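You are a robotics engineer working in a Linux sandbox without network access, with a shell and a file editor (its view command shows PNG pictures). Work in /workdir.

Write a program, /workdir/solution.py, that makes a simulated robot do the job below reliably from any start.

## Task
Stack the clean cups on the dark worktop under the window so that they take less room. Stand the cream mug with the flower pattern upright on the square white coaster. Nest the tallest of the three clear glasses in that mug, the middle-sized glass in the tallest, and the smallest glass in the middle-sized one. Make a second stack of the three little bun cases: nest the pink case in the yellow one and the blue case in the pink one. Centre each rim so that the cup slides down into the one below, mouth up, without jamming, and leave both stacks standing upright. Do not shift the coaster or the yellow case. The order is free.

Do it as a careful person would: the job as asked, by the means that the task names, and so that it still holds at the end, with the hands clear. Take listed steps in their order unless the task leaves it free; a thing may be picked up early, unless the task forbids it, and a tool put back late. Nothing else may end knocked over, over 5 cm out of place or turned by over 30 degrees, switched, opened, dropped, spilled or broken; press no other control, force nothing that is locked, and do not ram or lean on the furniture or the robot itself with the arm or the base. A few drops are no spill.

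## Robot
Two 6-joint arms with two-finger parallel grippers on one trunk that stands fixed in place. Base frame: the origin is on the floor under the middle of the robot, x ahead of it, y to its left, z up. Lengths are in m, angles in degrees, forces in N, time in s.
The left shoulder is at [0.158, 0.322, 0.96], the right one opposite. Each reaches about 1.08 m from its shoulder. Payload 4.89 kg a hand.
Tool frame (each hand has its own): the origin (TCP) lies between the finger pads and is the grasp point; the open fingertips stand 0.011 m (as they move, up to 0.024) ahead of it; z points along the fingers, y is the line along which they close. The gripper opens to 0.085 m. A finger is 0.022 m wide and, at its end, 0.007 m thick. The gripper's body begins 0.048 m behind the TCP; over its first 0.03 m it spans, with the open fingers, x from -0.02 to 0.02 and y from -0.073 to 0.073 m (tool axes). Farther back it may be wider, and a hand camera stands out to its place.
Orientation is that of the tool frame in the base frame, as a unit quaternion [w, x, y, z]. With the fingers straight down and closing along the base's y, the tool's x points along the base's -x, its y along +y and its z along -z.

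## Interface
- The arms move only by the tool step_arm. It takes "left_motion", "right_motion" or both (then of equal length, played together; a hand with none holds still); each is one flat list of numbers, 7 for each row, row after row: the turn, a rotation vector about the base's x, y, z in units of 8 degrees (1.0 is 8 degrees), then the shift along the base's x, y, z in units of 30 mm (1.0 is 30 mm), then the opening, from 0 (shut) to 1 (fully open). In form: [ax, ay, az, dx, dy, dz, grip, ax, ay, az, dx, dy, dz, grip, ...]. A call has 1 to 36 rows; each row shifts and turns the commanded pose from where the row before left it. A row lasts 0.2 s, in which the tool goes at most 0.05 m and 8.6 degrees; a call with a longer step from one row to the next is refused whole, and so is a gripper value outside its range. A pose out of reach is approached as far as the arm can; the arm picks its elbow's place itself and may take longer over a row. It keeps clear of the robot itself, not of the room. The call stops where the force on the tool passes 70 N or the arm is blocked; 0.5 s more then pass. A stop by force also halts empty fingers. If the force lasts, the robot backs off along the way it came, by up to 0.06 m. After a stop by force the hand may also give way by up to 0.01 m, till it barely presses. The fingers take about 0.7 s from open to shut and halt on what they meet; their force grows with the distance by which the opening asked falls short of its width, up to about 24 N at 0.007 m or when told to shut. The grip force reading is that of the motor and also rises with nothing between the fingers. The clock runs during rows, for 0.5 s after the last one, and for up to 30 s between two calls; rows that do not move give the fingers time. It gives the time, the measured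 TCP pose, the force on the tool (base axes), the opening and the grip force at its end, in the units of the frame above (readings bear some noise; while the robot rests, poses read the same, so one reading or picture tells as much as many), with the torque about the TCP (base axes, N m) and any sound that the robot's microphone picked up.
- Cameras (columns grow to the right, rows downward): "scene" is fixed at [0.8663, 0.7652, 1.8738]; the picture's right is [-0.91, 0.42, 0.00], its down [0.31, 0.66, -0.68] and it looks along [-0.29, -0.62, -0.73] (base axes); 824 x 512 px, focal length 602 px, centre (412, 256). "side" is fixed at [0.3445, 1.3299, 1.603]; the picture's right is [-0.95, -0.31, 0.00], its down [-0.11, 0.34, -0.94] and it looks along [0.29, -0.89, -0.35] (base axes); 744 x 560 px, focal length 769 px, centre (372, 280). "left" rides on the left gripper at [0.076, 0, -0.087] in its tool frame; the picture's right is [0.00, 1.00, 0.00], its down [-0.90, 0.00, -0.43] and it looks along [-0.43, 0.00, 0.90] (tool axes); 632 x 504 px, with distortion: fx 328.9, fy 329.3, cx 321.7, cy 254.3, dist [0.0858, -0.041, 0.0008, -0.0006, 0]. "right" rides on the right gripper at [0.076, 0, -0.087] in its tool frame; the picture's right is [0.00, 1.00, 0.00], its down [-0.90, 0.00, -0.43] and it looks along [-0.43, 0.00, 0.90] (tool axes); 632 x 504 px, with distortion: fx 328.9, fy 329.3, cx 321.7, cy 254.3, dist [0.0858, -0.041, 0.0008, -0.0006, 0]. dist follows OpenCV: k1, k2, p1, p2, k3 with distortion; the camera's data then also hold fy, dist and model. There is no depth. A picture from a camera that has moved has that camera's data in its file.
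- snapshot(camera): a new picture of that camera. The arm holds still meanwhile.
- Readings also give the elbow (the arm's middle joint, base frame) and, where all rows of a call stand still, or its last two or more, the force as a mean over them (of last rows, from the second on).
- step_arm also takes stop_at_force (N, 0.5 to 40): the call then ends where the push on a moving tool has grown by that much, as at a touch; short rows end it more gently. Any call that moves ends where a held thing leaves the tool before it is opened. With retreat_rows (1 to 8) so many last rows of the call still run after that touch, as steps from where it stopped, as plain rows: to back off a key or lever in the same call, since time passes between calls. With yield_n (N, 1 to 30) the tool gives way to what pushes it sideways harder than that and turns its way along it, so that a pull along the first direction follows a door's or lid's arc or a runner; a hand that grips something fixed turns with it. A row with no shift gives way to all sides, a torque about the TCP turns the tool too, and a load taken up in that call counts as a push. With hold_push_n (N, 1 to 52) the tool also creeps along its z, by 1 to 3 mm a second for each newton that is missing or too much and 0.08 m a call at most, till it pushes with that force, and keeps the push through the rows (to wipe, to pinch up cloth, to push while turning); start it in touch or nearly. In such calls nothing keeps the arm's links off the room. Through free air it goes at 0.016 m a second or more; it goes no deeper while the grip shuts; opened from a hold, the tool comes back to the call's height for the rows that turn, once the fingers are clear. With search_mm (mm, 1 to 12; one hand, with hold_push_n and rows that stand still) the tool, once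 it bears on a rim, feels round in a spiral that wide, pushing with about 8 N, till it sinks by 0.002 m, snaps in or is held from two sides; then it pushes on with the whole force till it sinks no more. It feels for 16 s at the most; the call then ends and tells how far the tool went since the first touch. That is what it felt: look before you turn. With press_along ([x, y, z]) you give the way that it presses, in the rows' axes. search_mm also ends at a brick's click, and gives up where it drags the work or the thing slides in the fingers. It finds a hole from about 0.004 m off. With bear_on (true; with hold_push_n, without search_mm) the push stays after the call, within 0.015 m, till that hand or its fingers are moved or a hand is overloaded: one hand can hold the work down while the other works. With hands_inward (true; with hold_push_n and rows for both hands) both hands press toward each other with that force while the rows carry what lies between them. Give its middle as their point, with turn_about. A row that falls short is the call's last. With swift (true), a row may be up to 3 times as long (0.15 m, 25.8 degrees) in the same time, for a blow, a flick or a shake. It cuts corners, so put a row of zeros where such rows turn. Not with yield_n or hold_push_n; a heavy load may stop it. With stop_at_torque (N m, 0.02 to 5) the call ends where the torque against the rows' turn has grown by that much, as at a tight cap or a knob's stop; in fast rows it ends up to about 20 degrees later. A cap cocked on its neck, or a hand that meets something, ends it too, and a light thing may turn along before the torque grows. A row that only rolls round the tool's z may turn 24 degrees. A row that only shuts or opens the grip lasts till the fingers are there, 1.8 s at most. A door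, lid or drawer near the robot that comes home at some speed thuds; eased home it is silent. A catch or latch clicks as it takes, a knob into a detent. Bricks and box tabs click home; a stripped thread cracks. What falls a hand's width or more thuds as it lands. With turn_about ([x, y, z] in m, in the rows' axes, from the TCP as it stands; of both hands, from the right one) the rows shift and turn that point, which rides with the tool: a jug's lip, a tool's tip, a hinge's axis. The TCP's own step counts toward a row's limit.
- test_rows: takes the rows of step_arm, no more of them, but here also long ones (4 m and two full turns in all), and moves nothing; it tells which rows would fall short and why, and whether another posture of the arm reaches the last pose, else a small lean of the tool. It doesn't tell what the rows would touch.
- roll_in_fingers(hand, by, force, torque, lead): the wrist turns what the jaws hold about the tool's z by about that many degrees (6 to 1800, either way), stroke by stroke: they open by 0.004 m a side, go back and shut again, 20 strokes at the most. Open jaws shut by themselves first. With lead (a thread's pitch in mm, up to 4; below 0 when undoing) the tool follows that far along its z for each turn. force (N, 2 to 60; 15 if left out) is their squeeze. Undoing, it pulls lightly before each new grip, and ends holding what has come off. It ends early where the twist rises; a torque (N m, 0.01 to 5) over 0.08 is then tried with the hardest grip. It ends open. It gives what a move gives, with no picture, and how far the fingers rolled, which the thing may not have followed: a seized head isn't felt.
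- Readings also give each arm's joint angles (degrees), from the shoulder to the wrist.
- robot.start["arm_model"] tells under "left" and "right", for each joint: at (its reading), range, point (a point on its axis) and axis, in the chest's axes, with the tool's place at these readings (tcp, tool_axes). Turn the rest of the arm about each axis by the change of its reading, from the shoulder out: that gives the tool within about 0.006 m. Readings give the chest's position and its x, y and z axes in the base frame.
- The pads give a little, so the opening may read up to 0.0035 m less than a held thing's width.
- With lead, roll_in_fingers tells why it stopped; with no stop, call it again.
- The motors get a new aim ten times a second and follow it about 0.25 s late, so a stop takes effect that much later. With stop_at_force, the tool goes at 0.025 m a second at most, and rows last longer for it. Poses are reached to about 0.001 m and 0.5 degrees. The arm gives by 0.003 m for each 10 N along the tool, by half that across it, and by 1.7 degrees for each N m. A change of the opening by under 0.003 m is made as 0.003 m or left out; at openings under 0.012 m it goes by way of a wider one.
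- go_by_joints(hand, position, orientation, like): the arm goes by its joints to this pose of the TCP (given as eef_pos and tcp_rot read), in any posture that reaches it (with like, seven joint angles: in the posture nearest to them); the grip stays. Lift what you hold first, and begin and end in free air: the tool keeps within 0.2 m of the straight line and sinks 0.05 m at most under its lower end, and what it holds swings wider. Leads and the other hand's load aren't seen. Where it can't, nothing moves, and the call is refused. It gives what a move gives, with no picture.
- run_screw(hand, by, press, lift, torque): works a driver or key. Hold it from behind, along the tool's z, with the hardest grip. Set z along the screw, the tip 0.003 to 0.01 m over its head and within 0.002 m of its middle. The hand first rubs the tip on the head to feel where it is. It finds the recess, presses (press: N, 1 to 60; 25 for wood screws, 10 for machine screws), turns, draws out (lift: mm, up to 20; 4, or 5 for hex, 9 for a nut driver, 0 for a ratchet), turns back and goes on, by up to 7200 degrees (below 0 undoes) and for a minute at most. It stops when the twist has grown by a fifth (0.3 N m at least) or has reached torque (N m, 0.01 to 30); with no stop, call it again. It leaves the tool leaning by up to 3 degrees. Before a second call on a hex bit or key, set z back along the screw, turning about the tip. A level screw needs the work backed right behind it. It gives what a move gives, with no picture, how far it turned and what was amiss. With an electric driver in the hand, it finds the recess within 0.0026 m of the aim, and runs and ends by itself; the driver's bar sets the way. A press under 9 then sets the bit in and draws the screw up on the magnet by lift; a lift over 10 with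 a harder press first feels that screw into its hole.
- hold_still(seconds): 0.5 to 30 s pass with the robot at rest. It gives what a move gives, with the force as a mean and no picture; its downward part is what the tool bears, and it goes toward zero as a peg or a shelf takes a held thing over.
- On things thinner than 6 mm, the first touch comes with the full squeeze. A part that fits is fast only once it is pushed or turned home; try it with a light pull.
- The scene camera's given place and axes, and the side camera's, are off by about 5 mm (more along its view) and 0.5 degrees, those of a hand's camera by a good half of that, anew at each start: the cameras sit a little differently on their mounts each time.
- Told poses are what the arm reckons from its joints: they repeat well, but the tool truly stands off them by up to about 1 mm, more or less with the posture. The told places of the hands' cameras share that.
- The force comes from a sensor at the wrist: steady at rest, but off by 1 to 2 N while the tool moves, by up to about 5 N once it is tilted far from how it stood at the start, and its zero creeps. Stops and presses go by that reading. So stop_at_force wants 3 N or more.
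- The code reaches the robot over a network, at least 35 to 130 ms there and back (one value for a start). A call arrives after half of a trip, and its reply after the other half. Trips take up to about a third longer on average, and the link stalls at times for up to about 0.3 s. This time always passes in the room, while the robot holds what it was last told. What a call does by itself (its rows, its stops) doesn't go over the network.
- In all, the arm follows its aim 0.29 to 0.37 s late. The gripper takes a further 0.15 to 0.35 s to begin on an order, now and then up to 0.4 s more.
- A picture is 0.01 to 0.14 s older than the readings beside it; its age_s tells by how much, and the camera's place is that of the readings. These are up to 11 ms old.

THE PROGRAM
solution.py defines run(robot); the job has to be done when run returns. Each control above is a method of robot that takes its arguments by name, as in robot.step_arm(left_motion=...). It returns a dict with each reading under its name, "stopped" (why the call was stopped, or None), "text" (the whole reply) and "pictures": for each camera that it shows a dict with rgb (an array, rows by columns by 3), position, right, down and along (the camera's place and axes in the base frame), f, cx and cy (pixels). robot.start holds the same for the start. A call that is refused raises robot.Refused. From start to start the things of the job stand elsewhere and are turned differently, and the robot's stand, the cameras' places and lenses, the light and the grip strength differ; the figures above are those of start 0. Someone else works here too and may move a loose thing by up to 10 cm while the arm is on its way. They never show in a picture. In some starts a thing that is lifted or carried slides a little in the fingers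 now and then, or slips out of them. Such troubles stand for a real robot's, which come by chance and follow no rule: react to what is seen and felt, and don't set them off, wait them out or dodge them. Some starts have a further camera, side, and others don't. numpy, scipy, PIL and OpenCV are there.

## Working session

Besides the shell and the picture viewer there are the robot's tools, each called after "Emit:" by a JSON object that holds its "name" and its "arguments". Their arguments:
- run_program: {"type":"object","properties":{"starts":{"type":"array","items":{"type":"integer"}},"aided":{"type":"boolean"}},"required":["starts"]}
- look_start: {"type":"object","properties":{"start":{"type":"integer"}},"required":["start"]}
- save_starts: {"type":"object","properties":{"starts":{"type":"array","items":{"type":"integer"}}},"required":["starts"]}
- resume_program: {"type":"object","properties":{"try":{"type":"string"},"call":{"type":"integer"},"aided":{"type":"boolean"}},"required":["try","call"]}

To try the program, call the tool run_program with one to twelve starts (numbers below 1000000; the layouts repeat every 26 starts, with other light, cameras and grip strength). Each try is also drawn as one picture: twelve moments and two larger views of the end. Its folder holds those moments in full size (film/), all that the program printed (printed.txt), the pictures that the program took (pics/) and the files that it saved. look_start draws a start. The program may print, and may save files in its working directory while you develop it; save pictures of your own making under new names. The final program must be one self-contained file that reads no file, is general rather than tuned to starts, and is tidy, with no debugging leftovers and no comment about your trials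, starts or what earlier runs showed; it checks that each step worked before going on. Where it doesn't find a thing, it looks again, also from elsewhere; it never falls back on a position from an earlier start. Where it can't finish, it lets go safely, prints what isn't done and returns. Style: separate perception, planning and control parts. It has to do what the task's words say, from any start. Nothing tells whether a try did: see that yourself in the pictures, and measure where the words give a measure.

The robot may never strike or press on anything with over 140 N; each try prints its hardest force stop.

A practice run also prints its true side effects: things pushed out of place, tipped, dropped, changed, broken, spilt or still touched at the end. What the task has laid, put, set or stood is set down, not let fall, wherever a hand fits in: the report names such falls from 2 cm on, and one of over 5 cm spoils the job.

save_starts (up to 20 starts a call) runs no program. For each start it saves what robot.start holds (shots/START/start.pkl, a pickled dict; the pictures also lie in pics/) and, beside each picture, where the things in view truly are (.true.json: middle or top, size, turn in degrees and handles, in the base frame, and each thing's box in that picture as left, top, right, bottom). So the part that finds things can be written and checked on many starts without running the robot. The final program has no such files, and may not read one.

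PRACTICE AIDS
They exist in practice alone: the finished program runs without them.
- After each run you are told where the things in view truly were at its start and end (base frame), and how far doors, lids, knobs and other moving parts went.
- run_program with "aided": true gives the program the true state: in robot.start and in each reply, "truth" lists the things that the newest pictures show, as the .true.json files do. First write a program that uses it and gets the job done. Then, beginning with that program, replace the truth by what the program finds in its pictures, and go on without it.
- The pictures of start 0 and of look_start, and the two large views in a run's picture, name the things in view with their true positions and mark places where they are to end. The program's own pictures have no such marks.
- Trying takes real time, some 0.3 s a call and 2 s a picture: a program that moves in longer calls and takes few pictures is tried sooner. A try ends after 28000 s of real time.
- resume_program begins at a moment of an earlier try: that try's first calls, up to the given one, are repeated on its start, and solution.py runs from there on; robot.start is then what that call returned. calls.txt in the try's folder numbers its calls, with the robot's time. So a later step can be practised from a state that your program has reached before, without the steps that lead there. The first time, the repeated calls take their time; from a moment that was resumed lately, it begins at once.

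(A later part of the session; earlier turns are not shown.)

```bash
cd /workdir && cat src/60_job.py; cat dev/hooks.py dev/build.sh
```

```text
# ======================================================================
# The job
# ======================================================================

STEPS = (  # cup, what it goes in or on, and the cup that has to go into it first
    ("small glass", "middle glass", None),
    ("middle glass", "tall glass", "small glass"),
    ("tall glass", "mug", "middle glass"),
    ("pink case", "yellow case", None),
    ("blue case", "pink case", "pink case"),
    ("mug", "coaster", "tall glass"),
)
LOOKOUTS = (  # two sets of x, distance to the hand's own side, z, tilt, inward heading
    ((0.65, 0.28, 1.19, 26, 10), (0.83, 0.20, 1.16, 44, 15), (0.75, 0.03, 1.19, 30, 29)),
    ((0.73, 0.29, 1.16, 34, -10), (0.86, 0.13, 1.15, 42, 1), (0.68, 0.06, 1.20, 24, 8)),
)
PARKED = (0.52, 0.34, 1.20, 30, 12)
MOST_SETBACKS = 24
FIRST_LIFT = 0.012
SLIGHT_SLIDE, LARGE_SLIDE = 0.003, 0.008
JAM_HEIGHT = 0.009                 # the small glass can catch so high in the middle one
JAM_TWISTS = (13, 9, 13, 9, 13)    # turns that let it slide on


class Hold:
    """A cup in the fingers: where it sits in them, and where it could be set down."""

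    def __init__(self, plan, arm):
        self.plan, self.arm = plan, arm
        self.cup, self.grip = plan.cup, plan.grip
        self.imprint = None
        self.first_mouth = None
        self.spots = [(plan.cup.xy, plan.pick_heading)]
        self.clear_height = plan.cup.level + FIRST_LIFT  # of the rim, on the way back to a spot

    @property
    def mouth(self):
        return self.arm.position + self.arm.axes @ self.grip.mouth

    @property
    def closed(self):
        """Whether the fingers stand as far apart as the cup would keep them."""
        return self.arm.width > self.grip.closed - 0.004

    @property
    def slide(self):
        return float(np.linalg.norm(self.grip.mouth - self.first_mouth))

    def register(self, view):
        """Note how the cup looks and sits, while it still stands on the worktop."""
        self.imprint = imprint(view, self.cup)
        self.first_mouth = self.grip.mouth = (self.cup.mouth - self.arm.position) @ self.arm.axes

    def find(self, view):
        """Tell whether the cup is still in the fingers, and note just where."""
        seen = None
        if self.closed and self.imprint is not None:
            mouth = self.arm.position + self.arm.axes @ self.first_mouth
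            seen = track(view, self.cup, mouth, self.imprint, self.arm.heading - self.plan.pick_heading)
        if seen is not None:
            self.grip.mouth = (seen.mouth - self.arm.position) @ self.arm.axes
        return seen is not None and (self.grip.mouth - self.first_mouth) @ self.arm.axes[2] > -self.grip.depth

    def follow(self, path):
        self.clear_height = max(self.clear_height, path[-1][0][2])
        self.arm.glide([self.grip.pose(*waypoint) for waypoint in path])

    def lower(self, mouth, heading):
        """Sink until a touch; tell how far above the expected height that came."""
        near = at_height(mouth, min(mouth[2] + 0.006, self.mouth[2]))
        if not self.arm.glide([self.grip.pose(near, heading)], touch=4.5, rest=0):
            self.arm.glide([self.grip.pose(mouth - 0.004 * UP, heading)], touch=3.0, pace=0.002)
        return self.mouth[2] - mouth[2]

    def put_down(self):
        """Go back to the last spot that is still free, and stand the cup on it."""
        for spot, heading in self.spots[::-1]:
            if gap(self.mouth, spot) > 0.015:
                height = max(self.mouth[2], self.clear_height)
                self.follow([(at_height(self.mouth, height), self.arm.heading), (at_height(spot, height), heading)])
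            if self.lower(at_height(self.mouth, WORKTOP + self.cup.shape.height), heading) < 0.012:
                break
        self.let_stand(self.mouth, None)

    def let_stand(self, xy, support):
        self.cup.put(xy, support)
        if self.cup.shape.kind == "mug":
            self.cup.yaw += self.arm.heading - self.plan.pick_heading


class Job:
    def __init__(self, robot):
        self.arms = {hand: Arm(robot, hand) for hand in ("left", "right")}
        self.world = World()
        self.planner = Planner(self.world, [arm.kinematics for arm in self.arms.values()])
        self.arm = None       # the one that is out over the worktop
        self.doubted = set()  # things that have been taken for moved once
        self.setbacks = 0     # since the last step that worked

    @property
    def open_steps(self):
        return [step for step in STEPS if self.world[step[0]].support is not self.world[step[1]]]

    def work(self):
        unsure = True
        for _ in range(len(STEPS) + MOST_SETBACKS):
            if not self.open_steps:
                return
            try:
                if unsure:
                    self.survey(thorough=self.setbacks > 1)
                unsure = False
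                plan = self.next_transfer()
                if plan is None:
                    return
                self.transfer(plan)
                self.setbacks = 0
            except Setback as setback:
                print(f"Trying again: {setback}.")
                self.setbacks += 1
                unsure = not isinstance(setback, Slide)

    def next_transfer(self):
        """The first step that can be done as things stand, else a move that prepares one."""
        waiting = {step[0] for step in self.open_steps}
        ready = [(self.world[cup], self.world[support]) for cup, support, before in self.open_steps
                 if before not in waiting or self.world[before].xy is None]
        ready = [(cup, support) for cup, support in ready if cup.xy is not None and support.xy is not None]
        for way in (self.planner.transfer, self.planner.detour):
            for cup, support in ready:
                plan = way(cup, support)
                if plan:
                    return plan
        return None

    def finish(self):
        try:
            self.use(None)
        except Setback as setback:
            print(f"The hand is not back at its resting place: {setback}.")
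        for cup, support, _ in self.open_steps:
            print(f"Not done: the {cup} is not {'on' if support == 'coaster' else 'in'} the {support}.")

    # -- getting about and looking

    def use(self, hand):
        """Work with this hand from now on, and send the other one home."""
        if self.arm is not None and self.arm.hand != hand:
            self.go(*self.arm.kinematics.lookout(*PARKED))
        self.arm = self.arms.get(hand)

    def go(self, position, axes):
        arm = self.arm
        path = self.planner.travel(arm.kinematics, arm.joints, arm.opening, position, axes)
        if path is None:
            raise Setback(f"there is no free way for the {arm.hand} arm")
        arm.opening = FULL_OPENING
        arm.follow(path)

    def rise(self):
        self.arm.shift(HOVER * UP)

    def survey(self, thorough):
        """Find all things anew; where in doubt, look once more from elsewhere."""
        world, views, sightings = self.world, [], {}
        for lookouts in LOOKOUTS:
            views += self.look_around(lookouts)
            if world.bowl is None:
                world.bowl = find_bowl(views)
            if world.bowl is not None:
                sightings = search(views, world)
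            sure = all(thing in sightings and sightings[thing].score >= SURE_MATCH for thing in world.standing)
            if sure and not thorough:
                break
        coaster, mug = world["coaster"], sightings.get(world["mug"])
        hidden = mug and coaster.xy is not None and gap(mug.xy, coaster.xy) < 0.075
        for thing in world.standing:
            seen = sightings.get(thing)
            if not (thing is coaster and hidden):
                thing.put(seen and seen.xy)
                thing.face.yaw = seen.yaw if seen else 0.0

    def look_around(self, lookouts):
        views = []
        for hand in sorted(self.arms, key=lambda hand: self.arms[hand] is not self.arm):
            self.use(hand)
            own = []
            for lookout in lookouts:
                self.go(*self.arm.kinematics.lookout(*lookout))
                own.append(self.arm.look())
            self.arm.calibrate(own)
            views += own
        return views

    def measure(self, thing, tolerance):
        """Take a thing's place from a close look, and see that the others are in theirs."""
        view = self.arm.look()
        seen = locate(view, thing.face, thing.face.mouth)
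        if seen is None or gap(seen.xy, thing.xy) > tolerance:
            raise Setback(f"the {thing.name} is not where it was")
        thing.root.put(seen.xy)
        for other in self.world.standing:
            if other is not thing.root:
                self.watch(view, other, is_missing)

    def watch(self, view, thing, moved, held=()):
        """Raise a setback, the first time that the given test finds a thing moved."""
        if thing.xy is None or thing in self.doubted:
            return
        if moved(view, thing.face, self.world.obstacles(without=[*thing.stack, *held]).posts):
            self.doubted.add(thing)
            raise Setback(f"the {thing.name} is not where it was")

    def look_down_on(self, plan):
        """Bring the empty hand over the place where the cup is to go."""
        mouth = at_height(plan.goal, plan.grip.lowest(plan.support) + HOVER)
        self.go(*plan.grip.pose(mouth, plan.place_heading))

    # -- moving one cup

    def transfer(self, plan):
        self.use(plan.arm.hand)
        if plan.support is not None and not (plan.support.name == "coaster" and plan.cup.overlaps(plan.support)):
            self.look_down_on(plan)
            self.measure(plan.support, 0.012)
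        self.reach_for(plan)
        hold = Hold(plan, self.arm)
        try:
            self.lift(hold)
            self.carry(hold)
            self.deliver(hold)
        except Setback:
            if not self.recover(hold):
                raise
        else:
            self.arm.set_opening(plan.grip.wide)
            self.rise()
            if not self.arrived(plan):
                raise Setback(f"the {plan.cup.name} is not to be seen where it was put")
        hold.let_stand(plan.goal, plan.support)
        if plan.cup.name == "small glass" and plan.support is not None:
            self.free_jam(plan)

    def reach_for(self, plan):
        """Bring the open fingers down on both sides of the cup's rim."""
        arm, cup, grip = self.arm, plan.cup, plan.grip
        self.go(*grip.pose(cup.mouth + HOVER * UP, plan.pick_heading))
        self.measure(cup, 0.012)
        arm.opening = grip.wide
        try:
            for height in (0.020, 0.0):
                if arm.glide([grip.pose(cup.mouth + height * UP, plan.pick_heading)], touch=5.0):
                    raise Setback(f"the fingers met something beside the {cup.name}")
                self.measure(cup, 0.004)
        except Setback:
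            self.rise()
            raise

    def lift(self, hold):
        arm, cup = self.arm, hold.cup
        arm.set_opening(hold.grip.squeeze)
        if abs(arm.width - hold.grip.closed) > 0.004:
            raise Setback(f"the fingers did not close on the {cup.name}")
        view = arm.look()
        centred = locate(view, cup, cup.mouth, 0.004) if cup.shape.kind != "case" else None
        if centred is not None:
            cup.put(centred.xy)
        hold.register(view)
        arm.shift(FIRST_LIFT * UP, pace=0.008)
        self.check(hold, SLIGHT_SLIDE)

    def check(self, hold, tolerance):
        """See that the cup sits well in the fingers, and that nothing else has moved."""
        cup, view = hold.cup, self.arm.look()
        if not hold.find(view):
            raise Setback(f"the {cup.name} is not in the fingers")
        view.cover(hold.mouth + 0.58 * cup.shape.width * bearing(np.arange(0.0, 360.0, 15.0)))
        for other in self.world.standing:
            if other is not cup:
                self.watch(view, other, is_missing, cup.stack)
        if hold.slide > (tolerance if self.setbacks < 4 else LARGE_SLIDE):
            raise Slide(f"the {cup.name} has slid in the fingers")
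        return view

    def carry(self, hold):
        """Carry the cup low to the last free spot, look again, then lift it over the goal."""
        plan = hold.plan
        path = self.planner.carry(plan, hold.mouth, plan.pick_heading)
        if path is None:
            raise Setback(f"there is no free way for the {hold.cup.name}")
        stop = self.planner.last_stop(plan, path) if plan.support is not None else 0
        if stop:
            hold.follow(path[:stop])
            hold.spots.append(path[stop - 1])
            self.check(hold, SLIGHT_SLIDE)
        hold.follow(path[stop:])
        view = self.check(hold, LARGE_SLIDE)
        if plan.support is not None:
            self.watch(view, plan.support.root, is_astray, hold.cup.stack)

    def deliver(self, hold):
        """Lower the cup until it is seated or the fingers meet the rim below."""
        plan, grip = hold.plan, hold.grip
        if gap(hold.mouth, plan.goal) > 0.002:
            hold.follow([(at_height(plan.goal, hold.mouth[2]), plan.place_heading)])
        above = hold.lower(at_height(plan.goal, grip.lowest(plan.support)), plan.place_heading)
        if above > grip.depth or above < -0.003 and hold.cup.shape.kind != "case":
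            raise Setback(f"the {hold.cup.name} did not come to rest where it should")

    def arrived(self, plan):
        """From above, is the cup centred where it was to go, and at the right depth?"""
        cup, support, view = plan.cup, plan.support, self.arm.look()
        if cup.name == "small glass" and support is not None:
            seen = locate(view, support, support.mouth, 0.010)
            if seen is not None:
                support.root.put(seen.xy)
            return seen is not None and is_lined(view, support)
        foot = WORKTOP if support is None else support.foot + support.shape.seat
        mouth = at_height(plan.goal, foot + cup.shape.height)
        seen = locate(view, cup, mouth, 0.012)
        return seen is not None and gap(seen.xy, mouth) < 0.008 and abs(seen.mouth[2] - mouth[2]) < 0.009

    def recover(self, hold):
        """After a setback, set the cup down and let go; tell whether it has slid into place."""
        plan = hold.plan
        try:
            held = hold.find(self.arm.look()) or hold.closed and hold.cup.shape.kind != "case"
            if held:
                hold.put_down()
        finally:
            self.arm.set_opening(plan.grip.wide)
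            over_goal = plan.support is not None and gap(hold.mouth, plan.goal) < 0.05
            self.rise()
        if held or not over_goal:
            return False
        self.look_down_on(plan)
        return self.arrived(plan)

    def free_jam(self, plan):
        """Feel for a rim that stands proud; ease that glass up, turn it and let it slide again."""
        arm, cup, heading = self.arm, plan.cup, plan.place_heading
        grip = Grip(cup.shape, plan.grip.tilt, JAM_HEIGHT - 0.0025)
        caught = cup.mouth + JAM_HEIGHT * UP
        eased = caught + 0.006 * UP
        arm.opening = grip.wide
        try:
            for angle in JAM_TWISTS:
                arm.glide([grip.pose(caught, heading)])
                arm.set_opening(grip.squeeze)
                if arm.width < grip.closed - 0.004:
                    return
                arm.glide([grip.pose(eased, heading)], pace=0.004)
                arm.glide([grip.pose(eased, heading + self.planner.twist(plan, grip, eased, angle))])
                arm.set_opening(grip.wide)
            print(f"The {cup.name} may not have slid all the way down.")
        finally:
            arm.set_opening(grip.wide)
            self.rise()


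def run(robot):
    job = Job(robot)
    job.work()
    job.finish()


# ---- development only
import pickle,time
LOG=[]; TAG=['']; SEEN={}
class Tap:
    def __init__(s,r): s.r=r; s.start=r.start; s.Refused=r.Refused; s.t=0; s.n=0
    def __getattr__(s,k):
        def f(**a):
            rep=getattr(s.r,k)(**a); s.n+=1; s.t=rep.get('time',s.t); s.last=rep
            for l in rep['text'].split('\n'):
                if any(w in l for w in('sound','heard','thud','click')): print(f'  [{s.n}] {TAG[0]}',l[:80])
            for o in rep.get('truth',[]):
                if o['name'] in ('flowered mug','tumbler','juice glass','sherry glass','bun case') and o.get('tilt',0)>8 and o['tilt']//15 not in SEEN.setdefault(o['name'],set()):
                    SEEN[o['name']].add(o['tilt']//15); print(f'  [{s.n}] TILT',TAG[0],o['name'],o['centre'],o['tilt'])
            return rep
        return f
def wrap(cls,name):
    f=getattr(cls,name)
    def g(self,*a,**k):
        old=TAG[0]; TAG[0]=name+':'+(a[0].cup.name if a and hasattr(a[0],'cup') else '')
        try: return f(self,*a,**k)
        except Setback as e:
            if not hasattr(e,'told'): e.told=1; print(f'  [{JOB.arm.robot.n}/{len(LOG)-1}] {TAG[0]}',end=' ')
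            raise
        finally: TAG[0]=old
    setattr(cls,name,g)
for n in('survey','transfer','reach_for','lift','carry','deliver','free_jam','arrived','recover'): wrap(Job,n)
_look=Arm.look
def look(s):
    v=_look(s); r=s.robot.last; p=dict(r['pictures'][s.hand]); p['rgb']=cv2.imencode('.jpg',p['rgb'],[1,97])[1]
    LOG.append(dict(tag=TAG[0],call=s.robot.n,t=s.robot.t,hand=s.hand,pic=p,pos=s.position,axes=s.axes,width=s.width,joints=s.joints,force=s.force,err=s.mount_error,truth=r.get('truth',[]),found=[],
        belief={n:(None if t.xy is None else t.xy.copy(),t.level,t.yaw) for n,t in JOB.world.things.items()},bowl=JOB.world.bowl))
    return v
Arm.look=look
_fit=fit
def fit(view,thing,mouth,*a):
    s=_fit(view,thing,mouth,*a); LOG[-1]['found'].append((thing.name,mouth,(),dict(vars(s),rise=s.mouth[2]-mouth[2]))); return s
_search=search
def search(v,w):
    r=_search(v,w); LOG[-1]['survey']={t.name:(s.xy,s.score,s.yaw) for t,s in r.items()}
    weak=[f'{t.name} {r[t].score:.2f}' if t in r else t.name+' none' for t in w.standing if t not in r or r[t].score<.42]
    if weak: print('  weak',len(v),weak)
    return r
_lower=Hold.lower
def lower(s,mouth,h):
    a=_lower(s,mouth,h); LOG[-1].setdefault('above',[]).append(a)
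    if abs(a)>.0025: print(f'  [{s.arm.robot.n}] above',TAG[0],round(a*1000,1))
    return a
Hold.lower=lower
_find=Hold.find
def find(s,v):
    r=_find(s,v)
    if r and s.slide>.003 and not TAG[0].startswith('recover'): print(f'  slide {TAG[0]}',np.round(1e3*s.arm.axes@(s.grip.mouth-s.first_mouth)))
    return r
Hold.find=find
_so=Arm.set_opening
def so(s,o):
    _so(s,o)
    if TAG[0].startswith('free_jam') and o<.045 and s.width>.0457: print('  jam',s.width)
Arm.set_opening=so
def run(robot):
    global JOB
    JOB=Job(Tap(robot))
    try: JOB.work(); JOB.finish()
    finally: pickle.dump(LOG,open('log.pkl','wb'))
cd /workdir; cat src/*.py > solution.py; [ "$1" = dev ] && cat dev/hooks.py >> solution.py; python -c "import ast;ast.parse(open('solution.py').read())"; wc -l solution.py
```

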